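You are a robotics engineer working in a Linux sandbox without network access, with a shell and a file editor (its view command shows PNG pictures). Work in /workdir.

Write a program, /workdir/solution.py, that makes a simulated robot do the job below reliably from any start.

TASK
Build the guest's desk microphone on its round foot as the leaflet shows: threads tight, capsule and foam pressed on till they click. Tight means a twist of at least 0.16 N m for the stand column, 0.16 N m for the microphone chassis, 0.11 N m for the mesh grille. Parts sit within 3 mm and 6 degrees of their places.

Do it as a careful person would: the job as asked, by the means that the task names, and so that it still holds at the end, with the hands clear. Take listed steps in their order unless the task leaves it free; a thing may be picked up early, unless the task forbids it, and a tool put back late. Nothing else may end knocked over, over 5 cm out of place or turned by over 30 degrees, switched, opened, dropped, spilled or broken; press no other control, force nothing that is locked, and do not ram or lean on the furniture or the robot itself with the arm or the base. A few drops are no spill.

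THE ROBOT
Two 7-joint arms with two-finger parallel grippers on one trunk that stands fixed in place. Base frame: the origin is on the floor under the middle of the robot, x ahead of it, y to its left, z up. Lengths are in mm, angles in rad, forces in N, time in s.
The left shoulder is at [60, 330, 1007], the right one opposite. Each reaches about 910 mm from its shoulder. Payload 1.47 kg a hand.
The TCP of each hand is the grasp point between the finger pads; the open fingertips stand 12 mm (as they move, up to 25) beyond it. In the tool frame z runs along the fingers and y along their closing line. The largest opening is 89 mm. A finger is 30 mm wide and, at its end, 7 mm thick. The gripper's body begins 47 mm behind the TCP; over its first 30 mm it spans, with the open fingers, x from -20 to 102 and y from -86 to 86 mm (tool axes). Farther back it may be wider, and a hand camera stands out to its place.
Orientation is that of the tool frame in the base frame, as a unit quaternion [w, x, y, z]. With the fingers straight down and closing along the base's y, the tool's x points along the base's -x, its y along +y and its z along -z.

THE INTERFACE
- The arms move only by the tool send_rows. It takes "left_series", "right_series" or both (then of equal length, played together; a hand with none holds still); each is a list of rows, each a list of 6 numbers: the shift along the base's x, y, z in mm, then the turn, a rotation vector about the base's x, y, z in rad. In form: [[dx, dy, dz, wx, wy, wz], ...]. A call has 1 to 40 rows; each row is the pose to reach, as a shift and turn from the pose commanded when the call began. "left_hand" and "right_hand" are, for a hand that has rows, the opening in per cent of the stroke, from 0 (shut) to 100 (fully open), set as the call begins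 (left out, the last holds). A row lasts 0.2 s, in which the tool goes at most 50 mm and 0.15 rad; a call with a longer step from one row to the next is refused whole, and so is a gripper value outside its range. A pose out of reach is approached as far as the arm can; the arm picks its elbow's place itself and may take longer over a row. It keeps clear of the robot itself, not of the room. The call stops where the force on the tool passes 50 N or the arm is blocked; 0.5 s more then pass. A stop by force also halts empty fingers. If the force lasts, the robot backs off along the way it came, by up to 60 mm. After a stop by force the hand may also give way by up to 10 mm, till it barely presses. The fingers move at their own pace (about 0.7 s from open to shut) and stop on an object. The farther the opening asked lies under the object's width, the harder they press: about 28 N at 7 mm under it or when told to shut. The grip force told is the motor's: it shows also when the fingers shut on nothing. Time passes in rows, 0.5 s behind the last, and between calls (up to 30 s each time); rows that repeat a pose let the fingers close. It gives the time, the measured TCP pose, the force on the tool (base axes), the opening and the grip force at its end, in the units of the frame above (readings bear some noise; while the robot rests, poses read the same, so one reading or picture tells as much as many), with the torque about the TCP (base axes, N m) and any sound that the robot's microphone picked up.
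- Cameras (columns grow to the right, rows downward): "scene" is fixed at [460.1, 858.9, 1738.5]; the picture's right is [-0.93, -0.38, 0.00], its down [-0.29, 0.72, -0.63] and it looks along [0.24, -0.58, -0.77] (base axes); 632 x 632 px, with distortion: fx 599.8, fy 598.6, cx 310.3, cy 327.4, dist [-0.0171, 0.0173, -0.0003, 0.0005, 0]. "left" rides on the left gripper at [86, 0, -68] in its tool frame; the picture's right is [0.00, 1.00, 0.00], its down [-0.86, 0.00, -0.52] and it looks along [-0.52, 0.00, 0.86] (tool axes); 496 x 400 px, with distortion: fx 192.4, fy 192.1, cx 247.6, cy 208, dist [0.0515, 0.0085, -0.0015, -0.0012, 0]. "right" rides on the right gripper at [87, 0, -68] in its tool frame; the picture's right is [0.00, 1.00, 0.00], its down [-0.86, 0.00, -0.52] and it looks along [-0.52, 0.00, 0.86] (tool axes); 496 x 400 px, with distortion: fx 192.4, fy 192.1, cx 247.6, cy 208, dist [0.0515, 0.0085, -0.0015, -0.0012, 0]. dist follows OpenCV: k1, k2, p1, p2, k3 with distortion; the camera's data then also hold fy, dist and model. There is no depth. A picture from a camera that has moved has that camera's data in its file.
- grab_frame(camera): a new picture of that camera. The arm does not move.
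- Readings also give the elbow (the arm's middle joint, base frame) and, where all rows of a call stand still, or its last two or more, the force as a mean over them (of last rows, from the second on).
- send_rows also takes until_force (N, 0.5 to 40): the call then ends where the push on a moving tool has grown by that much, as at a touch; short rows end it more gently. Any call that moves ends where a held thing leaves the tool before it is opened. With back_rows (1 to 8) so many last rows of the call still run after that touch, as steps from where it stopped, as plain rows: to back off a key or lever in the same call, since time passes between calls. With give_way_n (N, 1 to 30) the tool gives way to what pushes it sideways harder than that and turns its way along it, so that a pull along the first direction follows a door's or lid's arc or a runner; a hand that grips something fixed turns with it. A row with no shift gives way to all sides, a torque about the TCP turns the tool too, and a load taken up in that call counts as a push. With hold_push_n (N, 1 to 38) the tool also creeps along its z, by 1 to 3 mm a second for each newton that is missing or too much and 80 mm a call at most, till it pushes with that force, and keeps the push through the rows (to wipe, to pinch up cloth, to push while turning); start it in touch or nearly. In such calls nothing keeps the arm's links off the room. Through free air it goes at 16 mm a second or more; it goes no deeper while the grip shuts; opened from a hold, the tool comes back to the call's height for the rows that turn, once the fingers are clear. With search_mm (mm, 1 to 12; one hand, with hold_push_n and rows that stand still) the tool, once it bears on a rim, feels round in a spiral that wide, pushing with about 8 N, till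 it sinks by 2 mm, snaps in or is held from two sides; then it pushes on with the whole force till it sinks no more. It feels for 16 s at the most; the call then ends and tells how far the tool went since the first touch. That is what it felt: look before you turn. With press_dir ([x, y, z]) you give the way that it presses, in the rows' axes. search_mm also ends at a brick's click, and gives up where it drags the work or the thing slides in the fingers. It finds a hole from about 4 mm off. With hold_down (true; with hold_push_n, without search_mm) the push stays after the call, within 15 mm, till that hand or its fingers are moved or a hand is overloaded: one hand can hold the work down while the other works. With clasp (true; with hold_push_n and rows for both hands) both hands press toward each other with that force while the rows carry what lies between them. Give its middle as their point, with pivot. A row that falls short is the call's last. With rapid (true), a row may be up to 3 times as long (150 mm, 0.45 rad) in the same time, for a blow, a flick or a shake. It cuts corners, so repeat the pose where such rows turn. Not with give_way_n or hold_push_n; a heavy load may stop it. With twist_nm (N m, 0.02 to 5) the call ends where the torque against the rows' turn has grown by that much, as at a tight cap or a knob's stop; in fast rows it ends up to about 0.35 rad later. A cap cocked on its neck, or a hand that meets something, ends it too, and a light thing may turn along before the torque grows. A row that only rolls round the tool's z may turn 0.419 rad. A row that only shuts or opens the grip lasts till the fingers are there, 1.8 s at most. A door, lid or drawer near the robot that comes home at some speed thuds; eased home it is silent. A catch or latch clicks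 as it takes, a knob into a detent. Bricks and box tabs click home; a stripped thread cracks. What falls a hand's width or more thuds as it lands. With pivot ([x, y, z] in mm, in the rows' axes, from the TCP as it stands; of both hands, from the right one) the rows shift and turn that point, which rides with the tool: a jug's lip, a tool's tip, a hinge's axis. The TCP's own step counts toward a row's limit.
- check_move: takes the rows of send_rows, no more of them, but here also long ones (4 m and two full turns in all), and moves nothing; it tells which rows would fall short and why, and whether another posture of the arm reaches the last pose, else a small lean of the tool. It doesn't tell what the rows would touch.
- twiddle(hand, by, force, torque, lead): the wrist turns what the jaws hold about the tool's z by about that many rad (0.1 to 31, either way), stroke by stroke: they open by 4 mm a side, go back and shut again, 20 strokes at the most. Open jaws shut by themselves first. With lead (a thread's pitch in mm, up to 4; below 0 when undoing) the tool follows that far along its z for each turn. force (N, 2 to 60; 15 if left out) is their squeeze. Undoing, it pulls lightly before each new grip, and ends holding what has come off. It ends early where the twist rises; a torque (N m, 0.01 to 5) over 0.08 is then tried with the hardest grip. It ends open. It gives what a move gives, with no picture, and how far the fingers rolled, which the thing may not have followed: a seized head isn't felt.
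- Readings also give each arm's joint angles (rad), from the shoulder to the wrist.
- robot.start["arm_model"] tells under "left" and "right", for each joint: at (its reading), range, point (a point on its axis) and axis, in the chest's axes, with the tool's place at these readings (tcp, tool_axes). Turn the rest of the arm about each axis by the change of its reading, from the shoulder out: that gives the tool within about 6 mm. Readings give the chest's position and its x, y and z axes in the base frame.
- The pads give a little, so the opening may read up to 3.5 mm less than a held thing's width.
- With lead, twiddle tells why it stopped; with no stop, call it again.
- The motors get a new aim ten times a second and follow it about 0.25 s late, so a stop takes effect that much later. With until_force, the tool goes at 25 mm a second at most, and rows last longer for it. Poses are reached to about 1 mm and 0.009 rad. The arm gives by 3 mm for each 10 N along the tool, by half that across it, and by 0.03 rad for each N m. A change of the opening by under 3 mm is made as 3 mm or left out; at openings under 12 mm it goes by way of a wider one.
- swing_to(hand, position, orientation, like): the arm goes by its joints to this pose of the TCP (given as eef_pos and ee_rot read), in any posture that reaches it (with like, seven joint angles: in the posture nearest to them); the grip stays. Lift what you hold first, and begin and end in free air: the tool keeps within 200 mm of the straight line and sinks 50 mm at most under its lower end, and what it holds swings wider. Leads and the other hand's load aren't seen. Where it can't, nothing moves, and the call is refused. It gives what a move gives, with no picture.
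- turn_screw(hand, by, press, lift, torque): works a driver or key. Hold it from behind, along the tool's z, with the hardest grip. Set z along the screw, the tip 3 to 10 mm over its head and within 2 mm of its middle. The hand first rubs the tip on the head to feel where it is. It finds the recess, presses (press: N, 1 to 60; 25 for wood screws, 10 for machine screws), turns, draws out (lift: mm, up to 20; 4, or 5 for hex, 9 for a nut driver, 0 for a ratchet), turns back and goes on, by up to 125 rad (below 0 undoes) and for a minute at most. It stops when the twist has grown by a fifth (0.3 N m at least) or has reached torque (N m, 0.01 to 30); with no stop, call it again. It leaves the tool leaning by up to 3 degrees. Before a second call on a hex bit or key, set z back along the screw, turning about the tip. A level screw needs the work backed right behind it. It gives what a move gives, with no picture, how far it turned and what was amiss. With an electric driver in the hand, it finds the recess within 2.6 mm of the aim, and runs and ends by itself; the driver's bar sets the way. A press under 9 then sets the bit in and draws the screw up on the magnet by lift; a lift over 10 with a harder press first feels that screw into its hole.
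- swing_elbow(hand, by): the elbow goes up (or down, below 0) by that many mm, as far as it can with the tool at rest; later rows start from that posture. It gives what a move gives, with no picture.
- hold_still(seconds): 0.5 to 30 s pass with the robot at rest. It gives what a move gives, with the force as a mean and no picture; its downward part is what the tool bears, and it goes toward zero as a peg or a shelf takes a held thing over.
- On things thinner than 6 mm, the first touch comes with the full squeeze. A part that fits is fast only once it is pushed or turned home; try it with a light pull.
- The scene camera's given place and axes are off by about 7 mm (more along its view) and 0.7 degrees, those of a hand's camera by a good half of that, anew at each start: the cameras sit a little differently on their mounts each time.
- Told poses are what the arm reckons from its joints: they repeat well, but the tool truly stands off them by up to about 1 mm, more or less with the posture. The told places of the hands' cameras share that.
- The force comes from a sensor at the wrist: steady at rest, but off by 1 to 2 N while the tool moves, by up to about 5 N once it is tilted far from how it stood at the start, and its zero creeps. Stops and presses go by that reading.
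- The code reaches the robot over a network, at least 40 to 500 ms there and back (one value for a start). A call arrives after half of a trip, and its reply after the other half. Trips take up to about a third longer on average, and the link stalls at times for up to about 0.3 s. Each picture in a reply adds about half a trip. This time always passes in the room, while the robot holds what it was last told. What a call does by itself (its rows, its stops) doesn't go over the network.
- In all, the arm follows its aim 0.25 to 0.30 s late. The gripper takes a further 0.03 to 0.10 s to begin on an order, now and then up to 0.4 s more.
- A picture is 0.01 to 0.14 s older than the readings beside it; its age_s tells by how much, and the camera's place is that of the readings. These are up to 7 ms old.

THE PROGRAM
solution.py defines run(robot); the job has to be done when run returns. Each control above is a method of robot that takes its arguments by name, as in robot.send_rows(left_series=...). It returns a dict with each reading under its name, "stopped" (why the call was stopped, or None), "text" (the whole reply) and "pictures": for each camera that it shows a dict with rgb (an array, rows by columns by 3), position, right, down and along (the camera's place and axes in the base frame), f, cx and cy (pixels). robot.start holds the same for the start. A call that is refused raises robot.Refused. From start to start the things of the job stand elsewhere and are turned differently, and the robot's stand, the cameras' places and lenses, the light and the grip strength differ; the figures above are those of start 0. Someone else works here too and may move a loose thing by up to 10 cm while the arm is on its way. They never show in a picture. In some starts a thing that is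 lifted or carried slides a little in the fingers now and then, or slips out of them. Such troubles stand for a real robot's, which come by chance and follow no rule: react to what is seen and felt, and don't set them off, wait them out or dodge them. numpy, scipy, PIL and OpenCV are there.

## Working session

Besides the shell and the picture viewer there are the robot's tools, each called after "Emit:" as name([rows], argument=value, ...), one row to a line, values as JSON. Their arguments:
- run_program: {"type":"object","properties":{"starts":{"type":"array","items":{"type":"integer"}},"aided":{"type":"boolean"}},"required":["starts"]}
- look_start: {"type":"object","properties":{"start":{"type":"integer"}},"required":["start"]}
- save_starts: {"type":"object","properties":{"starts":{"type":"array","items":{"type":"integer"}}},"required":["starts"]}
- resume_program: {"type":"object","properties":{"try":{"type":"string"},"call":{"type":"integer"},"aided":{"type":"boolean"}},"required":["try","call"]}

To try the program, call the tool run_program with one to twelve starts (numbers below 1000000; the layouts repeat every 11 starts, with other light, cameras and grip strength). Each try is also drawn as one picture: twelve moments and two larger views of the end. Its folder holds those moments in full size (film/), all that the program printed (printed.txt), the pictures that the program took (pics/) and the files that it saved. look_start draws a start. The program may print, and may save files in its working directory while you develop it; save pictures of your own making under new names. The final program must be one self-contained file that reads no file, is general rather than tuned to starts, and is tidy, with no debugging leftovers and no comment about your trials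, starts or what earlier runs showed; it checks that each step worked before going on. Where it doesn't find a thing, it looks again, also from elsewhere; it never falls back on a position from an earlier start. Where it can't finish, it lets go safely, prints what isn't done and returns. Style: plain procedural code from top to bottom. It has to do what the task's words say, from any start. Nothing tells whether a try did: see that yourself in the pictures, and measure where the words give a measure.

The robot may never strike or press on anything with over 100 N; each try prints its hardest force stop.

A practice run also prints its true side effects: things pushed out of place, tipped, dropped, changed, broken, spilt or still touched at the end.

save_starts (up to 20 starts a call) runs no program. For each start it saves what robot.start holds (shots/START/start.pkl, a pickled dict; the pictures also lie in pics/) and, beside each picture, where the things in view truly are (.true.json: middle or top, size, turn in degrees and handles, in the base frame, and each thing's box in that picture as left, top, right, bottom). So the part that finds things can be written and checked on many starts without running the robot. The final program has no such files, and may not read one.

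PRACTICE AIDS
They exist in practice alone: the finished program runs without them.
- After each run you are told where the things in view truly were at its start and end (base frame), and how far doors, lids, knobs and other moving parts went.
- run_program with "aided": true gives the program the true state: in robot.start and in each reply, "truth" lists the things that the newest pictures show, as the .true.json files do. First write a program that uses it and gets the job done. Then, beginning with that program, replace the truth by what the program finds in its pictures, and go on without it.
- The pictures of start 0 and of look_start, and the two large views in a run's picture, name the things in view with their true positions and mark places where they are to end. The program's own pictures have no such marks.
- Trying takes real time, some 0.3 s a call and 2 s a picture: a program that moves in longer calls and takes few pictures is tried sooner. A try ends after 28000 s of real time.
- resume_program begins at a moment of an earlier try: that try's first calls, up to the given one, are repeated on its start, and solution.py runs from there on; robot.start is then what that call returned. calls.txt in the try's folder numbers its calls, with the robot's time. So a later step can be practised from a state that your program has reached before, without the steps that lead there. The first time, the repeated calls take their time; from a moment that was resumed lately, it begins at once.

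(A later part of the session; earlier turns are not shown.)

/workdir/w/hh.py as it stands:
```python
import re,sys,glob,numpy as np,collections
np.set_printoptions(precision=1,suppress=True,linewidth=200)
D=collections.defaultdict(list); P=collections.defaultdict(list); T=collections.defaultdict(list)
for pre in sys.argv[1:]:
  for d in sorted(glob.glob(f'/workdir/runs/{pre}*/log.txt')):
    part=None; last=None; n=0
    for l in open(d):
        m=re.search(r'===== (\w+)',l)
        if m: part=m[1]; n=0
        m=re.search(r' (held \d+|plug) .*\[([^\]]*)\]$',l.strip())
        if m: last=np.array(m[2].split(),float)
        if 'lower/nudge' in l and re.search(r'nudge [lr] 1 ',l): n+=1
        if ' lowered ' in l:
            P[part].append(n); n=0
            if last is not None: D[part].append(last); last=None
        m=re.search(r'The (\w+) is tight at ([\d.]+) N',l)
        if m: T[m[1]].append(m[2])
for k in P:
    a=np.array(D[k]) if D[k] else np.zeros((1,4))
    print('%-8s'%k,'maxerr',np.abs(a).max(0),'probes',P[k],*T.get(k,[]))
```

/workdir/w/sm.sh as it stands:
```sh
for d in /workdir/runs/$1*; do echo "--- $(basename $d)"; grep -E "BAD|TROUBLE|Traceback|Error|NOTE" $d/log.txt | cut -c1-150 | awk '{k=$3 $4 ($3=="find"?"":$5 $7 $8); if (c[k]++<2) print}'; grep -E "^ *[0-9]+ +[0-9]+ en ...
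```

Emit:
run_program(starts=[52,55,56,59,62,64,65,68,69,71], aided=true)

```text
start 52: the program ran to its end; ended at 851 s after 534 calls; force stops 0; side effects: none; picture: runs/037_start52/film.png
truly, at the start (base frame, mm): damper ring middle [570.0, 240.0, 759.0], turned -95.0 degrees; logo cube middle [589.0, 449.0, 772.0], turned -95.0 degrees; shock mount middle [680.0, 400.0, 775.0], turned -95.0 degrees; preamp board middle [576.0, -337.0, 781.0], turned -85.0 degrees; body sleeve middle [565.0, -238.0, 786.0], turned -85.0 degrees; pop screen middle [684.0, 222.0, 868.0], turned -95.0 degrees; stand column middle [579.0, 344.0, 795.0], turned -95.0 degrees; microphone chassis middle [556.0, -138.0, 798.0], turned -85.0 degrees; microphone capsule middle [656.0, -129.0, 769.0], turned -85.0 degrees; mesh grille middle [665.0, -229.0, 779.0], turned -85.0 degrees; foam windscreen middle [674.0, -328.0, 781.0], turned -85.0 degrees; microphone parts tray middle [615.0, -233.0, 758.0], turned -85.0 degrees; round stand foot middle [670.0, 50.0, 772.0], turned -90.0 degrees; host boom swivel middle [814.0, -137.0, 847.0], turned to -0.0 degrees (shut 0.0, open 40.0)
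truly, at the end (base frame, mm): damper ring middle [616.0, 48.0, 775.0], turned -32.0 degrees; logo cube middle [616.0, 48.0, 798.0], turned -90.0 degrees; shock mount middle [615.0, 48.0, 863.0], turned -92.0 degrees; body sleeve middle [616.0, 48.0, 902.0], turned -72.0 degrees; pop screen middle [615.0, -13.0, 884.0], turned -90.0 degrees; stand column middle [615.0, 49.0, 821.0], turned -136.0 degrees; microphone chassis middle [615.0, 49.0, 894.0], turned -97.0 degrees; mesh grille middle [615.0, 49.0, 959.0], turned -124.0 degrees; foam windscreen middle [615.0, 49.0, 967.0], turned -83.0 degrees; stand parts tray middle [635.0, 344.0, 762.0], turned -95.0 degrees; microphone parts tray middle [617.0, -233.0, 758.0], turned -84.0 degrees; guest fader middle [640.0, -585.0, 788.0], slid to 60.0 (shut 0.0, open 60.0); guest mute button middle [672.0, -585.0, 783.0], slid to -0.0 (shut 0.0, open 2.0); round stand foot middle [615.0, 49.0, 772.0], turned -91.0 degrees; guest boom swivel middle [804.0, 221.0, 847.0], turned to -0.0 degrees (shut 0.0, open 40.0); host fader middle [640.0, -635.0, 788.0], slid to 60.0 (shut 0.0, open 60.0)
truly, parts that move: host boom swivel turns from 0 (shut) to 40 (open) degrees: -0 at the start, -0 to -0 on the way, -0 at the end; guest boom swivel turns from 0 (shut) to 40 (open) degrees: -0 at the start, -0 to -0 on the way, -0 at the end; guest fader slides from 0 (shut) to 60 (open) mm: 60 at the start, 60 to 60 on the way, 60 at the end; guest mute button slides from 0 (shut) to 2 (open) mm: -0 at the start, -0 to -0 on the way, -0 at the end; host fader slides from 0 (shut) to 60 (open) mm: 60 at the start, 60 to 60 on the way, 60 at the end; dial turns from 0 (shut) to 355 (open) degrees: 0 at the start, 0 to 0 on the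 way, 0 at the end

start 55: the program ran to its end; ended at 1443 s after 924 calls; force stops 0; side effects: none; picture: runs/037_start55/film.png
truly, at the start (base frame, mm): damper ring middle [583.0, 150.0, 759.0], turned -87.0 degrees; logo cube middle [572.0, 360.0, 772.0], turned -87.0 degrees; shock mount middle [669.0, 325.0, 775.0], turned -87.0 degrees; preamp board middle [580.0, -376.0, 781.0], turned -95.0 degrees; body sleeve middle [587.0, -276.0, 786.0], turned -95.0 degrees; pop screen middle [698.0, 149.0, 868.0], turned -87.0 degrees; stand column middle [577.0, 255.0, 795.0], turned -87.0 degrees; microphone chassis middle [596.0, -177.0, 798.0], turned -95.0 degrees; microphone capsule middle [695.0, -185.0, 769.0], turned -95.0 degrees; mesh grille middle [687.0, -285.0, 779.0], turned -95.0 degrees; foam windscreen middle [679.0, -384.0, 781.0], turned -95.0 degrees; music fader middle [580.0, -735.0, 788.0], slid to 0.0 (shut 0.0, open 60.0); stand parts tray middle [632.0, 263.0, 762.0], turned -87.0 degrees; guest fader middle [640.0, -635.0, 788.0], slid to 60.0 (shut 0.0, open 60.0); host fader middle [640.0, -685.0, 788.0], slid to 60.0 (shut 0.0, open 60.0); guest mute button middle [672.0, -635.0, 783.0], slid to -0.0 (shut 0.0, open 2.0)
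truly, at the end (base frame, mm): logo cube middle [667.0, -1.0, 798.0], turned -89.0 degrees; shock mount middle [668.0, -1.0, 863.0], turned -88.0 degrees; body sleeve middle [669.0, 0.0, 902.0], turned -108.0 degrees; pop screen middle [670.0, -62.0, 884.0], turned -89.0 degrees; stand column middle [668.0, -1.0, 821.0], turned -129.0 degrees; microphone chassis middle [668.0, -1.0, 894.0], turned -88.0 degrees; foam windscreen middle [668.0, -1.0, 967.0], turned -92.0 degrees; stand parts tray middle [632.0, 263.0, 762.0], turned -87.0 degrees; microphone parts tray middle [639.0, -281.0, 758.0], turned -94.0 degrees; guest boom swivel middle [804.0, 171.0, 847.0], turned to -0.0 degrees (shut 0.0, open 40.0); host boom swivel middle [814.0, -187.0, 847.0], turned to -0.0 degrees (shut 0.0, open 40.0); dial middle [680.0, 630.0, 798.0], turned to 0.0 degrees (shut 0.0, open 355.0); binder clip middle [810.0, -290.0, 758.0], turned -70.0 degrees
truly, parts that move: music fader slides from 0 (shut) to 60 (open) mm: 0 at the start, 0 to 0 on the way, 0 at the end; guest fader slides from 0 (shut) to 60 (open) mm: 60 at the start, 60 to 60 on the way, 60 at the end; host fader slides from 0 (shut) to 60 (open) mm: 60 at the start, 60 to 60 on the way, 60 at the end; guest mute button slides from 0 (shut) to 2 (open) mm: -0 at the start, -0 to -0 on the way, -0 at the end; dial turns from 0 (shut) to 355 (open) degrees: 0 at the start, 0 to 0 on the way, 0 at the end; host boom swivel turns from 0 (shut) to 40 (open) degrees: -0 at the start, -0 to -0 on the way, -0 at the end; guest boom swivel turns from 0 (shut) to 40 (open) degrees: -0 at the start, -0 to -0 on the way, -0 at the end

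start 56: the program ran to its end; ended at 848 s after 487 calls; force stops 0; side effects: none; picture: runs/037_start56/film.png
truly, at the start (base frame, mm): damper ring middle [569.0, 247.0, 759.0], turned -92.0 degrees; logo cube middle [575.0, 457.0, 772.0], turned -92.0 degrees; shock mount middle [669.0, 414.0, 775.0], turned -92.0 degrees; preamp board middle [591.0, -312.0, 781.0], turned -91.0 degrees; body sleeve middle [591.0, -212.0, 786.0], turned -91.0 degrees; pop screen middle [683.0, 236.0, 868.0], turned -92.0 degrees; stand column middle [572.0, 352.0, 795.0], turned -92.0 degrees; microphone chassis middle [593.0, -112.0, 798.0], turned -91.0 degrees; microphone capsule middle [693.0, -114.0, 769.0], turned -91.0 degrees; mesh grille middle [691.0, -214.0, 779.0], turned -91.0 degrees; foam windscreen middle [690.0, -314.0, 781.0], turned -91.0 degrees; stand parts tray middle [627.0, 355.0, 762.0], turned -92.0 degrees; round stand foot middle [670.0, 50.0, 772.0], turned -90.0 degrees; microphone parts tray middle [641.0, -213.0, 758.0], turned -91.0 degrees; guest boom swivel middle [804.0, 221.0, 847.0], turned to -0.0 degrees (shut 0.0, open 40.0); host boom swivel middle [814.0, -137.0, 847.0], turned to -0.0 degrees (shut 0.0, open 40.0)
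truly, at the end (base frame, mm): logo cube middle [663.0, 51.0, 798.0], turned -89.0 degrees; shock mount middle [665.0, 51.0, 863.0], turned -91.0 degrees; body sleeve middle [665.0, 52.0, 902.0], turned -92.0 degrees; pop screen middle [665.0, -8.0, 884.0], turned -90.0 degrees; stand column middle [664.0, 52.0, 821.0], turned -131.0 degrees; microphone chassis middle [664.0, 52.0, 894.0], turned -92.0 degrees; foam windscreen middle [664.0, 52.0, 967.0], turned -90.0 degrees; stand parts tray middle [627.0, 355.0, 762.0], turned -92.0 degrees; microphone parts tray middle [643.0, -213.0, 758.0], turned -91.0 degrees; guest fader middle [640.0, -585.0, 788.0], slid to 60.0 (shut 0.0, open 60.0); guest mute button middle [672.0, -585.0, 783.0], slid to -0.0 (shut 0.0, open 2.0); guest boom swivel middle [804.0, 221.0, 847.0], turned to -0.0 degrees (shut 0.0, open 40.0); host fader middle [640.0, -635.0, 788.0], slid to 60.0 (shut 0.0, open 60.0); guest gain knob middle [713.0, -585.0, 789.0], turned to 135.0 degrees (shut 0.0, open 270.0); round stand foot middle [664.0, 52.0, 772.0], turned -90.0 degrees; music fader middle [580.0, -685.0, 788.0], slid to 0.0 (shut 0.0, open 60.0)
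truly, parts that move: guest boom swivel turns from 0 (shut) to 40 (open) degrees: -0 at the start, -0 to -0 on the way, -0 at the end; host boom swivel turns from 0 (shut) to 40 (open) degrees: -0 at the start, -0 to -0 on the way, -0 at the end; guest fader slides from 0 (shut) to 60 (open) mm: 60 at the start, 60 to 60 on the way, 60 at the end; guest mute button slides from 0 (shut) to 2 (open) mm: -0 at the start, -0 to -0 on the way, -0 at the end; host fader slides from 0 (shut) to 60 (open) mm: 60 at the start, 60 to 60 on the way, 60 at the end; dial turns from 0 (shut) to 355 (open) degrees: 0 at the start, 0 to 0 on the way, 0 at the end; guest gain knob turns from 0 (shut) to 270 (open) degrees: 135 at the start, 135 to 135 on the way, 135 at the end; music fader slides from 0 (shut) to 60 (open) mm: 0 at the start, 0 to 0 on the way, 0 at the end

start 59: the program ran to its end; ended at 884 s after 479 calls; force stops 0; side effects: none; picture: runs/037_start59/film.png
truly, at the start (base frame, mm): damper ring middle [635.0, 113.0, 759.0], turned -89.0 degrees; logo cube middle [633.0, 323.0, 772.0], turned -89.0 degrees; shock mount middle [728.0, 284.0, 775.0], turned -89.0 degrees; preamp board middle [611.0, -454.0, 781.0], turned -88.0 degrees; body sleeve middle [606.0, -354.0, 786.0], turned -88.0 degrees; pop screen middle [750.0, 107.0, 868.0], turned -89.0 degrees; stand column middle [634.0, 218.0, 795.0], turned -89.0 degrees; microphone chassis middle [603.0, -254.0, 798.0], turned -88.0 degrees; microphone capsule middle [703.0, -251.0, 769.0], turned -88.0 degrees; mesh grille middle [706.0, -351.0, 779.0], turned -88.0 degrees; foam windscreen middle [709.0, -451.0, 781.0], turned -88.0 degrees
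truly, at the end (base frame, mm): logo cube middle [714.0, -56.0, 798.0], turned -89.0 degrees; shock mount middle [715.0, -57.0, 863.0], turned -87.0 degrees; body sleeve middle [715.0, -57.0, 902.0], turned -91.0 degrees; pop screen middle [716.0, -117.0, 884.0], turned -89.0 degrees; stand column middle [715.0, -57.0, 821.0], turned -129.0 degrees; microphone chassis middle [715.0, -57.0, 894.0], turned -83.0 degrees; mesh grille middle [715.0, -57.0, 959.0], turned -104.0 degrees; foam windscreen middle [715.0, -57.0, 967.0], turned -74.0 degrees; microphone parts tray middle [660.0, -367.0, 758.0], turned -89.0 degrees; stand parts tray middle [689.0, 224.0, 762.0], turned -89.0 degrees; dial middle [730.0, 580.0, 798.0], turned to 0.0 degrees (shut 0.0, open 355.0)
truly, parts that move: dial turns from 0 (shut) to 355 (open) degrees: 0 at the start, 0 to 0 on the way, 0 at the end; host boom swivel turns from 0 (shut) to 40 (open) degrees: -0 at the start, -0 to -0 on the way, -0 at the end; guest boom swivel turns from 0 (shut) to 40 (open) degrees: -0 at the start, -0 to -0 on the way, -0 at the end; guest fader slides from 0 (shut) to 60 (open) mm: 60 at the start, 60 to 60 on the way, 60 at the end; guest mute button slides from 0 (shut) to 2 (open) mm: -0 at the start, -0 to -0 on the way, -0 at the end

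start 62: the program ran to its end; ended at 762 s after 470 calls; force stops 0; side effects: none; picture: runs/037_start62/film.png
truly, at the start (base frame, mm): damper ring middle [506.0, 204.0, 759.0], turned -91.0 degrees; logo cube middle [508.0, 414.0, 772.0], turned -91.0 degrees; shock mount middle [602.0, 373.0, 775.0], turned -91.0 degrees; preamp board middle [508.0, -350.0, 781.0], turned -96.0 degrees; body sleeve middle [517.0, -250.0, 786.0], turned -96.0 degrees; pop screen middle [620.0, 196.0, 868.0], turned -91.0 degrees; stand column middle [507.0, 309.0, 795.0], turned -91.0 degrees; microphone chassis middle [527.0, -151.0, 798.0], turned -96.0 degrees; microphone capsule middle [627.0, -161.0, 769.0], turned -96.0 degrees; mesh grille middle [616.0, -260.0, 779.0], turned -96.0 degrees; foam windscreen middle [606.0, -360.0, 781.0], turned -96.0 degrees; stand parts tray middle [562.0, 313.0, 762.0], turned -91.0 degrees; round stand foot middle [620.0, 50.0, 772.0], turned -90.0 degrees; guest boom swivel middle [754.0, 221.0, 847.0], turned to -0.0 degrees (shut 0.0, open 40.0); microphone parts tray middle [567.0, -255.0, 758.0], turned -96.0 degrees
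truly, at the end (base frame, mm): logo cube middle [618.0, 48.0, 798.0], turned -90.0 degrees; shock mount middle [618.0, 47.0, 863.0], turned -89.0 degrees; body sleeve middle [618.0, 48.0, 902.0], turned -97.0 degrees; pop screen middle [617.0, -12.0, 884.0], turned -90.0 degrees; microphone chassis middle [618.0, 48.0, 894.0], turned -95.0 degrees; foam windscreen middle [618.0, 48.0, 967.0], turned -95.0 degrees; stand parts tray middle [562.0, 313.0, 762.0], turned -91.0 degrees; microphone parts tray middle [568.0, -255.0, 758.0], turned -96.0 degrees; guest fader middle [590.0, -585.0, 788.0], slid to 60.0 (shut 0.0, open 60.0); guest boom swivel middle [754.0, 221.0, 847.0], turned to -0.0 degrees (shut 0.0, open 40.0); guest mute button middle [622.0, -585.0, 783.0], slid to -0.0 (shut 0.0, open 2.0); host fader middle [590.0, -635.0, 788.0], slid to 60.0 (shut 0.0, open 60.0); binder clip middle [760.0, -240.0, 758.0], turned -70.0 degrees; memory card middle [746.0, -402.0, 751.0], turned -98.0 degrees; host boom swivel middle [764.0, -137.0, 847.0], turned to -0.0 degrees (shut 0.0, open 40.0); memory card middle [741.0, -447.0, 751.0], turned -78.0 degrees
truly, parts that move: guest boom swivel turns from 0 (shut) to 40 (open) degrees: -0 at the start, -0 to -0 on the way, -0 at the end; guest fader slides from 0 (shut) to 60 (open) mm: 60 at the start, 60 to 60 on the way, 60 at the end; guest mute button slides from 0 (shut) to 2 (open) mm: -0 at the start, -0 to -0 on the way, -0 at the end; guest gain knob turns from 0 (shut) to 270 (open) degrees: 135 at the start, 135 to 135 on the way, 135 at the end; host boom swivel turns from 0 (shut) to 40 (open) degrees: -0 at the start, -0 to -0 on the way, -0 at the end; dial turns from 0 (shut) to 355 (open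) degrees: 0 at the start, 0 to 0 on the way, 0 at the end; host fader slides from 0 (shut) to 60 (open) mm: 60 at the start, 60 to 60 on the way, 60 at the end

start 64: the program ran to its end; ended at 749 s after 493 calls; force stops 0; side effects: none; picture: runs/037_start64/film.png
truly, at the start (base frame, mm): damper ring middle [563.0, 117.0, 759.0], turned -94.0 degrees; logo cube middle [579.0, 326.0, 772.0], turned -94.0 degrees; shock mount middle [670.0, 280.0, 775.0], turned -94.0 degrees; preamp board middle [563.0, -419.0, 781.0], turned -88.0 degrees; body sleeve middle [559.0, -319.0, 786.0], turned -88.0 degrees; pop screen middle [677.0, 102.0, 868.0], turned -94.0 degrees; stand column middle [571.0, 222.0, 795.0], turned -94.0 degrees; microphone chassis middle [556.0, -219.0, 798.0], turned -88.0 degrees; microphone capsule middle [656.0, -216.0, 769.0], turned -88.0 degrees; mesh grille middle [659.0, -316.0, 779.0], turned -88.0 degrees; foam windscreen middle [662.0, -416.0, 781.0], turned -88.0 degrees; stand parts tray middle [626.0, 223.0, 762.0], turned -94.0 degrees; music fader middle [580.0, -785.0, 788.0], slid to 0.0 (shut 0.0, open 60.0); guest boom swivel middle [804.0, 121.0, 847.0], turned to -0.0 degrees (shut 0.0, open 40.0); guest fader middle [640.0, -685.0, 788.0], slid to 60.0 (shut 0.0, open 60.0); round stand foot middle [670.0, -50.0, 772.0], turned -90.0 degrees
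truly, at the end (base frame, mm): damper ring middle [667.0, -56.0, 775.0], turned -37.0 degrees; logo cube middle [668.0, -55.0, 798.0], turned -90.0 degrees; shock mount middle [667.0, -54.0, 863.0], turned -89.0 degrees; body sleeve middle [666.0, -54.0, 902.0], turned -90.0 degrees; pop screen middle [667.0, -115.0, 884.0], turned -90.0 degrees; stand column middle [667.0, -55.0, 821.0], turned -146.0 degrees; microphone chassis middle [667.0, -55.0, 894.0], turned -84.0 degrees; foam windscreen middle [667.0, -55.0, 967.0], turned -95.0 degrees; microphone parts tray middle [611.0, -317.0, 758.0], turned -88.0 degrees; stand parts tray middle [626.0, 223.0, 762.0], turned -94.0 degrees; dial middle [680.0, 580.0, 798.0], turned to 0.0 degrees (shut 0.0, open 355.0); kitchen timer middle [680.0, 580.0, 767.0], turned -80.0 degrees; host boom swivel middle [814.0, -237.0, 847.0], turned to -0.0 degrees (shut 0.0, open 40.0); round stand foot middle [667.0, -55.0, 772.0], turned -90.0 degrees; binder clip middle [810.0, -340.0, 758.0], turned -70.0 degrees; highlighter middle [802.0, 369.0, 758.0], turned 8.0 degrees
truly, parts that move: music fader slides from 0 (shut) to 60 (open) mm: 0 at the start, 0 to 0 on the way, 0 at the end; guest boom swivel turns from 0 (shut) to 40 (open) degrees: -0 at the start, -0 to -0 on the way, -0 at the end; guest fader slides from 0 (shut) to 60 (open) mm: 60 at the start, 60 to 60 on the way, 60 at the end; dial turns from 0 (shut) to 355 (open) degrees: 0 at the start, 0 to 0 on the way, 0 at the end; host boom swivel turns from 0 (shut) to 40 (open) degrees: -0 at the start, -0 to -0 on the way, -0 at the end

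start 65: the program ran to its end; ended at 827 s after 496 calls; force stops 0; side effects: none; picture: runs/037_start65/film.png
truly, at the start (base frame, mm): damper ring middle [612.0, 182.0, 759.0], turned -85.0 degrees; logo cube middle [596.0, 391.0, 772.0], turned -85.0 degrees; shock mount middle [694.0, 359.0, 775.0], turned -85.0 degrees; preamp board middle [629.0, -396.0, 781.0], turned -88.0 degrees; body sleeve middle [623.0, -296.0, 786.0], turned -88.0 degrees; pop screen middle [728.0, 184.0, 868.0], turned -85.0 degrees; stand column middle [604.0, 287.0, 795.0], turned -85.0 degrees; microphone chassis middle [618.0, -196.0, 798.0], turned -88.0 degrees; microphone capsule middle [718.0, -192.0, 769.0], turned -88.0 degrees; mesh grille middle [723.0, -291.0, 779.0], turned -88.0 degrees; foam windscreen middle [727.0, -391.0, 781.0], turned -88.0 degrees; microphone parts tray middle [673.0, -294.0, 758.0], turned -88.0 degrees; host boom swivel middle [864.0, -187.0, 847.0], turned to -0.0 degrees (shut 0.0, open 40.0); round stand foot middle [720.0, 0.0, 772.0], turned -90.0 degrees; binder clip middle [860.0, -290.0, 758.0], turned -70.0 degrees; stand parts tray middle [659.0, 296.0, 762.0], turned -85.0 degrees
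truly, at the end (base frame, mm): logo cube middle [718.0, 1.0, 798.0], turned -90.0 degrees; shock mount middle [720.0, 2.0, 863.0], turned -91.0 degrees; body sleeve middle [719.0, 2.0, 902.0], turned -89.0 degrees; pop screen middle [719.0, -57.0, 884.0], turned -90.0 degrees; stand column middle [719.0, 2.0, 821.0], turned -128.0 degrees; microphone chassis middle [719.0, 2.0, 894.0], turned -91.0 degrees; foam windscreen middle [719.0, 2.0, 967.0], turned 80.0 degrees; stand parts tray middle [659.0, 296.0, 762.0], turned -86.0 degrees; microphone parts tray middle [674.0, -294.0, 758.0], turned -87.0 degrees
truly, parts that move: host boom swivel turns from 0 (shut) to 40 (open) degrees: -0 at the start, -0 to -0 on the way, -0 at the end; dial turns from 0 (shut) to 355 (open) degrees: 0 at the start, 0 to 0 on the way, 0 at the end; guest fader slides from 0 (shut) to 60 (open) mm: 60 at the start, 60 to 60 on the way, 60 at the end; guest mute button slides from 0 (shut) to 2 (open) mm: -0 at the start, -0 to -0 on the way, -0 at the end; guest boom swivel turns from 0 (shut) to 40 (open) degrees: -0 at the start, -0 to -0 on the way, -0 at the end; host fader slides from 0 (shut) to 60 (open) mm: 60 at the start, 60 to 60 on the way, 60 at the end

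start 68: the program ran to its end; ended at 773 s after 467 calls; force stops 0; side effects: none; picture: runs/037_start68/film.png
truly, at the start (base frame, mm): damper ring middle [534.0, 164.0, 759.0], turned -85.0 degrees; logo cube middle [516.0, 373.0, 772.0], turned -85.0 degrees; shock mount middle [614.0, 341.0, 775.0], turned -85.0 degrees; preamp board middle [524.0, -373.0, 781.0], turned -94.0 degrees; body sleeve middle [530.0, -274.0, 786.0], turned -94.0 degrees; pop screen middle [649.0, 166.0, 868.0], turned -85.0 degrees; stand column middle [525.0, 269.0, 795.0], turned -85.0 degrees; microphone chassis middle [538.0, -174.0, 798.0], turned -94.0 degrees; microphone capsule middle [638.0, -182.0, 769.0], turned -94.0 degrees; mesh grille middle [630.0, -281.0, 779.0], turned -94.0 degrees; foam windscreen middle [622.0, -381.0, 781.0], turned -94.0 degrees; stand parts tray middle [579.0, 278.0, 762.0], turned -85.0 degrees; round stand foot middle [620.0, 0.0, 772.0], turned -90.0 degrees; guest boom swivel middle [754.0, 171.0, 847.0], turned to -0.0 degrees (shut 0.0, open 40.0); microphone parts tray middle [580.0, -277.0, 758.0], turned -94.0 degrees; host boom swivel middle [764.0, -187.0, 847.0], turned to -0.0 degrees (shut 0.0, open 40.0)
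truly, at the end (base frame, mm): damper ring middle [621.0, 0.0, 775.0], turned -36.0 degrees; logo cube middle [622.0, -1.0, 798.0], turned -90.0 degrees; shock mount middle [621.0, 0.0, 863.0], turned -91.0 degrees; body sleeve middle [620.0, 0.0, 902.0], turned -96.0 degrees; pop screen middle [620.0, -60.0, 884.0], turned -90.0 degrees; stand column middle [621.0, 0.0, 821.0], turned -120.0 degrees; microphone chassis middle [621.0, 0.0, 894.0], turned -92.0 degrees; mesh grille middle [621.0, 0.0, 959.0], turned -111.0 degrees; foam windscreen middle [621.0, 0.0, 967.0], turned -94.0 degrees; stand parts tray middle [579.0, 278.0, 762.0], turned -85.0 degrees; microphone parts tray middle [582.0, -278.0, 758.0], turned -94.0 degrees; guest boom swivel middle [754.0, 171.0, 847.0], turned to -0.0 degrees (shut 0.0, open 40.0); host boom swivel middle [764.0, -187.0, 847.0], turned to -0.0 degrees (shut 0.0, open 40.0); binder clip middle [760.0, -290.0, 758.0], turned -70.0 degrees; guest fader middle [590.0, -635.0, 788.0], slid to 60.0 (shut 0.0, open 60.0); highlighter middle [752.0, 419.0, 758.0], turned 8.0 degrees
truly, parts that move: guest boom swivel turns from 0 (shut) to 40 (open) degrees: -0 at the start, -0 to -0 on the way, -0 at the end; host boom swivel turns from 0 (shut) to 40 (open) degrees: -0 at the start, -0 to -0 on the way, -0 at the end; dial turns from 0 (shut) to 355 (open) degrees: 0 at the start, 0 to 0 on the way, 0 at the end; guest fader slides from 0 (shut) to 60 (open) mm: 60 at the start, 60 to 60 on the way, 60 at the end; guest mute button slides from 0 (shut) to 2 (open) mm: -0 at the start, -0 to -0 on the way, -0 at the end

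start 69: the program ran to its end; ended at 771 s after 497 calls; force stops 0; side effects: none; picture: runs/037_start69/film.png
truly, at the start (base frame, mm): damper ring middle [576.0, 193.0, 759.0], turned -94.0 degrees; logo cube middle [592.0, 402.0, 772.0], turned -94.0 degrees; shock mount middle [684.0, 355.0, 775.0], turned -94.0 degrees; preamp board middle [578.0, -397.0, 781.0], turned -84.0 degrees; body sleeve middle [566.0, -298.0, 786.0], turned -84.0 degrees; pop screen middle [690.0, 177.0, 868.0], turned -94.0 degrees; stand column middle [584.0, 298.0, 795.0], turned -94.0 degrees; microphone chassis middle [556.0, -198.0, 798.0], turned -84.0 degrees; microphone capsule middle [655.0, -188.0, 769.0], turned -84.0 degrees; mesh grille middle [666.0, -287.0, 779.0], turned -84.0 degrees; foam windscreen middle [676.0, -387.0, 781.0], turned -84.0 degrees; microphone parts tray middle [616.0, -293.0, 758.0], turned -84.0 degrees; round stand foot middle [670.0, 0.0, 772.0], turned -90.0 degrees; host boom swivel middle [814.0, -187.0, 847.0], turned to -0.0 degrees (shut 0.0, open 40.0)
truly, at the end (base frame, mm): damper ring middle [667.0, -5.0, 775.0], turned -34.0 degrees; logo cube middle [668.0, -5.0, 798.0], turned -88.0 degrees; shock mount middle [669.0, -4.0, 863.0], turned -91.0 degrees; body sleeve middle [668.0, -5.0, 902.0], turned -84.0 degrees; pop screen middle [668.0, -63.0, 884.0], turned -90.0 degrees; stand column middle [668.0, -5.0, 821.0], turned -131.0 degrees; microphone chassis middle [668.0, -5.0, 894.0], turned -90.0 degrees; mesh grille middle [668.0, -5.0, 959.0], turned -100.0 degrees; foam windscreen middle [668.0, -5.0, 967.0], turned -82.0 degrees; microphone parts tray middle [618.0, -292.0, 758.0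], turned -83.0 degrees; stand parts tray middle [639.0, 298.0, 762.0], turned -94.0 degrees; guest fader middle [640.0, -635.0, 788.0], slid to 60.0 (shut 0.0, open 60.0); guest boom swivel middle [804.0, 171.0, 847.0], turned to -0.0 degrees (shut 0.0, open 40.0); host boom swivel middle [814.0, -187.0, 847.0], turned to -0.0 degrees (shut 0.0, open 40.0); dial middle [680.0, 630.0, 798.0], turned to 0.0 degrees (shut 0.0, open 355.0); binder clip middle [810.0, -290.0, 758.0], turned -70.0 degrees
truly, parts that move: host boom swivel turns from 0 (shut) to 40 (open) degrees: -0 at the start, -0 to -0 on the way, -0 at the end; dial turns from 0 (shut) to 355 (open) degrees: 0 at the start, 0 to 0 on the way, 0 at the end; guest boom swivel turns from 0 (shut) to 40 (open) degrees: -0 at the start, -0 to -0 on the way, -0 at the end; guest fader slides from 0 (shut) to 60 (open) mm: 60 at the start, 60 to 60 on the way, 60 at the end; guest mute button slides from 0 (shut) to 2 (open) mm: -0 at the start, -0 to -0 on the way, -0 at the end; guest gain knob turns from 0 (shut) to 270 (open) degrees: 135 at the start, 135 to 135 on the way, 135 at the end

start 71: the program ran to its end; ended at 1161 s after 651 calls; force stops 0; side effects: none; picture: runs/037_start71/film.png
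truly, at the start (base frame, mm): damper ring middle [614.0, 232.0, 759.0], turned -88.0 degrees; logo cube middle [607.0, 442.0, 772.0], turned -88.0 degrees; shock mount middle [703.0, 405.0, 775.0], turned -88.0 degrees; preamp board middle [634.0, -333.0, 781.0], turned -93.0 degrees; body sleeve middle [638.0, -234.0, 786.0], turned -93.0 degrees; pop screen middle [729.0, 229.0, 868.0], turned -88.0 degrees; stand column middle [610.0, 337.0, 795.0], turned -88.0 degrees; microphone chassis middle [643.0, -134.0, 798.0], turned -93.0 degrees; microphone capsule middle [743.0, -139.0, 769.0], turned -93.0 degrees; mesh grille middle [738.0, -239.0, 779.0], turned -93.0 degrees; foam windscreen middle [732.0, -339.0, 781.0], turned -93.0 degrees; music fader middle [630.0, -685.0, 788.0], slid to 0.0 (shut 0.0, open 60.0); host fader middle [690.0, -635.0, 788.0], slid to 60.0 (shut 0.0, open 60.0); guest fader middle [690.0, -585.0, 788.0], slid to 60.0 (shut 0.0, open 60.0); host mute button middle [722.0, -635.0, 783.0], slid to -0.0 (shut 0.0, open 2.0); jingle button middle [722.0, -685.0, 783.0], slid to -0.0 (shut 0.0, open 2.0)
truly, at the end (base frame, mm): logo cube middle [748.0, 63.0, 798.0], turned -79.0 degrees; shock mount middle [747.0, 64.0, 863.0], turned -64.0 degrees; body sleeve middle [748.0, 63.0, 902.0], turned -68.0 degrees; pop screen middle [722.0, -69.0, 764.0], turned -91.0 degrees; stand column middle [747.0, 63.0, 821.0], turned -110.0 degrees; microphone chassis middle [747.0, 63.0, 894.0], turned -65.0 degrees; foam windscreen middle [747.0, 63.0, 967.0], turned -77.0 degrees; stand parts tray middle [595.0, 122.0, 772.0], turned -80.0 degrees; microphone parts tray middle [689.0, -240.0, 758.0], turned -92.0 degrees
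truly, parts that move: music fader slides from 0 (shut) to 60 (open) mm: 0 at the start, 0 to 0 on the way, 0 at the end; host fader slides from 0 (shut) to 60 (open) mm: 60 at the start, 60 to 60 on the way, 60 at the end; guest fader slides from 0 (shut) to 60 (open) mm: 60 at the start, 60 to 60 on the way, 60 at the end; host mute button slides from 0 (shut) to 2 (open) mm: -0 at the start, -0 to -0 on the way, -0 at the end; jingle button slides from 0 (shut) to 2 (open) mm: -0 at the start, -0 to -0 on the way, -0 at the end; guest mute button slides from 0 (shut) to 2 (open) mm: -0 at the start, -0 to -0 on the way, -0 at the end; guest boom swivel turns from 0 (shut) to 40 (open) degrees: -0 at the start, -0 to -0 on the way, -0 at the end; host boom swivel turns from 0 (shut) to 40 (open) degrees: -0 at the start, -0 to -0 on the way, -0 at the end
```

```bash
cd /workdir; sh w/sm.sh 037; python3 w/hh.py 037
```

```text
--- 037_start52
  21    32 find board [4, 5, 6, 7] 0.04 [200.2 -60.3  -4.1 -21.2] BAD
  49   101 find board [4, 5, 6, 7] 0.06 [206.6 -61.   -4.  -35.6] BAD
 304   498 find sleeve [51] 0.49 [-0.8 -3.  -0.   0. ] BAD
 313   512 TROUBLE The sleeve: it slipped out of the fingers. <sleeve -16 -190 z754 y-86 t0>
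 336   546 TROUBLE The sleeve: it slipped out of the fingers. <sleeve -18 -186 z754 y-70 t0>
 534   851 end foot 615 49 z750 y-91 ring 1 -1 z770 column z780 y-136 cube 1 -1 z780 y-90 mount 0 -1 z842 y-92 chassis z850 y-97 board 1 0 z876 y-97 sleeve 1 -1 z870 capsule z932 grille z934 foam z940 screen 0 -62 z770 y-90 t1 cpu 126
--- 037_start55
  21    39 find board [4, 5, 6, 7] 0.08 [188.2 -51.5  -4.1  39. ] BAD
  49   117 find board [4, 5, 6, 7] 0.08 [191.4 -57.6  -4.1  35.7] BAD
 323   594 TROUBLE The sleeve: it is not seen in its seat. <sleeve 1 0 z870 y-96 t0>
 430   729 TROUBLE The sleeve: it does not go into its place. <sleeve 2 0 z875 y-98 t1>
 529   857 TROUBLE The sleeve: it does not go into its place. <sleeve 2 0 z878 y-101 t1>
 759  1152 find capsule [74] 0.48 [3.7 0.9 0.2 0. ] BAD
 761  1154 find capsule [74, 75] 0.54 [3.1 0.2 0.4 0. ] BAD
 924  1443 end foot 668 -1 z750 y-89 ring z770 column z780 y-129 cube -1 0 z780 y-89 mount z842 y-88 chassis z850 y-88 board 0 1 z876 y-88 sleeve 1 1 z870 capsule z932 grille z934 foam z940 screen 2 -61 z770 y-89 t1 cpu 132
--- 037_start56
  21    34 find board [4, 5, 6, 7] 0.05 [195.2 -81.7  -4.   -4.7] BAD
  49   106 find board [4, 5, 6, 7] 0.13 [ 0.7  0.1 -0.   8. ] BAD
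 487   848 end foot 664 52 z750 y-90 ring z770 column z780 y-131 cube -1 -1 z780 y-89 mount 1 -1 z842 y-91 chassis z850 y-92 board z876 y-92 sleeve 1 0 z870 capsule z932 grille z934 foam z940 screen 1 -60 z770 y-90 cpu 112
--- 037_start59
  49   118 find board [4, 5, 6, 7] 0.05 [215.4 -26.2  -4.1  67.4] BAD
 410   738 TROUBLE The foam: it does not sit well in the fingers. <foam 91 -400 z754 y-89 t0>
 479   884 end foot 715 -57 z750 y-89 ring 0 -1 z770 column z780 y-129 cube -1 1 z780 y-89 mount z842 y-87 chassis z850 y-83 board -1 0 z876 y-83 sleeve z870 capsule z932 grille z934 foam z940 screen 1 -60 z770 y-89 cpu 131
--- 037_start62
 470   762 end foot 618 48 z750 y-91 ring 0 -1 z770 column z780 y-141 cube z780 y-90 mount 0 -1 z842 y-89 chassis z850 y-95 board z876 y-94 sleeve z870 capsule z932 grille z934 foam z940 screen -1 -60 z770 y-90 cpu 126
--- 037_start64
  21    30 find board [4, 5, 6, 7] 0.04 [214.8 -57.6  -4.1  58.1] BAD
  49    97 find board [4, 5, 6, 7] 0.05 [215.8 -59.8  -4.   59.5] BAD
  98   182 TROUBLE The column: it slipped out of the fingers. <column -56 274 z754 y-105 t0>
 432   645 find foam [73, 74] 0.2 [ 2.4 -4.5 -0.7  0. ] BAD
 493   749 end foot 667 -55 z750 y-90 ring 0 -1 z770 column z780 y-146 cube 1 0 z780 y-90 mount 0 1 z842 y-89 chassis z850 y-84 board 0 1 z876 y-84 sleeve -1 1 z870 capsule z932 grille z934 foam z940 screen 0 -60 z770 y-90 cpu 127
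--- 037_start65
 496   827 end foot 719 2 z750 y-90 ring 1 0 z770 column z780 y-128 cube -1 -1 z780 y-90 mount 1 0 z842 y-91 chassis z850 y-91 board z876 y-91 sleeve z870 capsule z932 grille z934 foam z940 screen 0 -59 z770 y-90 cpu 128
--- 037_start68
  12    16 find screen [0, 1, 2, 3] 0.28 [ -0.3   0.9  -0.  -19.5] BAD
 467   773 end foot 621 0 z750 y-90 ring z770 column z780 y-120 cube 1 -1 z780 y-90 mount z842 y-91 chassis z850 y-92 board 0 -1 z876 y-93 sleeve -1 0 z870 capsule z932 grille z934 foam z940 screen -1 -60 z770 y-90 cpu 117
--- 037_start69
  49    91 find board [4, 5, 6, 7] 0.06 [195.5 -33.4  -4.1  40.9] BAD
 497   771 end foot 668 -5 z750 y-90 ring -1 0 z770 column z780 y-131 cube z780 y-88 mount 1 1 z842 y-91 chassis z850 y-90 board -1 0 z876 y-90 sleeve z870 capsule z932 grille z934 foam z940 screen 0 -58 z770 y-90 t1 cpu 116
--- 037_start71
 535   875 TROUBLE The screen: it is not seen in its socket. <screen -25 -132 z746 y-91 t87>
 547   891 find screen [84, 85, 86, 87] 0.02 [-75.4 366.1 103.9  45.1] BAD
 547   891 find screen [84, 85, 86, 87] 0.11 [ 87.  118.7 100.  -32.1] BAD
 557   926 TROUBLE The screen: it is no longer where it was seen. <screen -25 -132 z746 y-91 t87>
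 575   970 TROUBLE The screen: it is no longer where it was seen. <screen -25 -132 z746 y-91 t87>
 605  1033 TROUBLE The screen: it is not to be seen standing anywhere. <screen -25 -132 z746 y-91 t87>
 647  1136 TROUBLE Stopped: the screen could not be fitted. Not fitted: screen. <screen -25 -132 z746 y-91 t87>
 651  1161 end foot 747 63 z750 y-65 ring z770 column z780 y-110 cube 1 0 z780 y-79 mount 0 1 z842 y-64 chassis z850 y-65 board 0 1 z876 y-66 sleeve 1 0 z870 capsule z932 grille z934 foam z940 screen -25 -132 z746 y-91 t87 cpu 253
ring     maxerr [0.8 1.3 2.1 0. ] probes [5, 0, 5, 1, 1, 5, 0, 5, 6, 0]
column   maxerr [1.  2.2 1.5 0. ] probes [0, 0, 0, 0, 1, 0, 0, 0, 0, 0] 0.26 0.24 0.25 0.27 0.24 0.26 0.28 0.26 0.27 0.23
cube     maxerr [1.  0.7 1.9 1.1] probes [0, 0, 0, 0, 0, 0, 0, 0, 0, 0]
mount    maxerr [1.2 0.9 4.3 2.8] probes [0, 0, 0, 0, 0, 0, 0, 0, 0, 0]
chassis  maxerr [1.1 1.2 1.1 6.5] probes [0, 0, 1, 0, 0, 0, 3, 0, 0, 0] 0.31 0.36 0.33 0.30 0.34 0.36 0.34 0.31 0.32 0.39
board    maxerr [1.3 2.  6.5 0.5] probes [0, 0, 0, 0, 0, 0, 0, 0, 0, 0]
sleeve   maxerr [1.6 0.8 4.5 0. ] probes [0, 3, 31, 26, 30, 28, 0, 0, 0, 0, 0, 0, 0, 0]
capsule  maxerr [1.3 1.8 1.8 0. ] probes [0, 0, 0, 0, 0, 0, 0, 0, 0, 0]
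grille   maxerr [1.  1.5 1.2 0. ] probes [0, 0, 0, 0, 0, 0, 0, 0, 0, 0] 0.21 0.21 0.22 0.21 0.20 0.22 0.21 0.22 0.20 0.22
foam     maxerr [2.5 2.6 1.7 0. ] probes [1, 4, 0, 0, 0, 0, 1, 1, 1, 1]
screen   maxerr [21.3 15.3  1.7  1. ] probes [0, 0, 0, 0, 1, 0, 0, 0, 0, 15]
```

```bash
cd /workdir; ls; ls runs | tail -15; wc -l src/*.py; cat mk.sh
```

```text
mk.sh
pics
runs
shots
solution.py
src
src_v1
src_v2
src_v3
src_v4
src_v5
src_v6
start0
w
036_start60
036_start61
036_start62
036_start64
036_start65
037_start52
037_start55
037_start56
037_start59
037_start62
037_start64
037_start65
037_start68
037_start69
037_start71
   72 src/d.py
  173 src/f.py
  305 src/m.py
  742 src/s.py
  197 src/v.py
 1489 total
cd /workdir; if [ "$1" = d ]; then cat src/m.py src/v.py src/f.py src/s.py src/d.py > solution.py; else cat src/m.py src/v.py src/f.py src/s.py > solution.py; fi; python3 -c "import solution"; rm -rf __pycache__; wc -l solution.py
```

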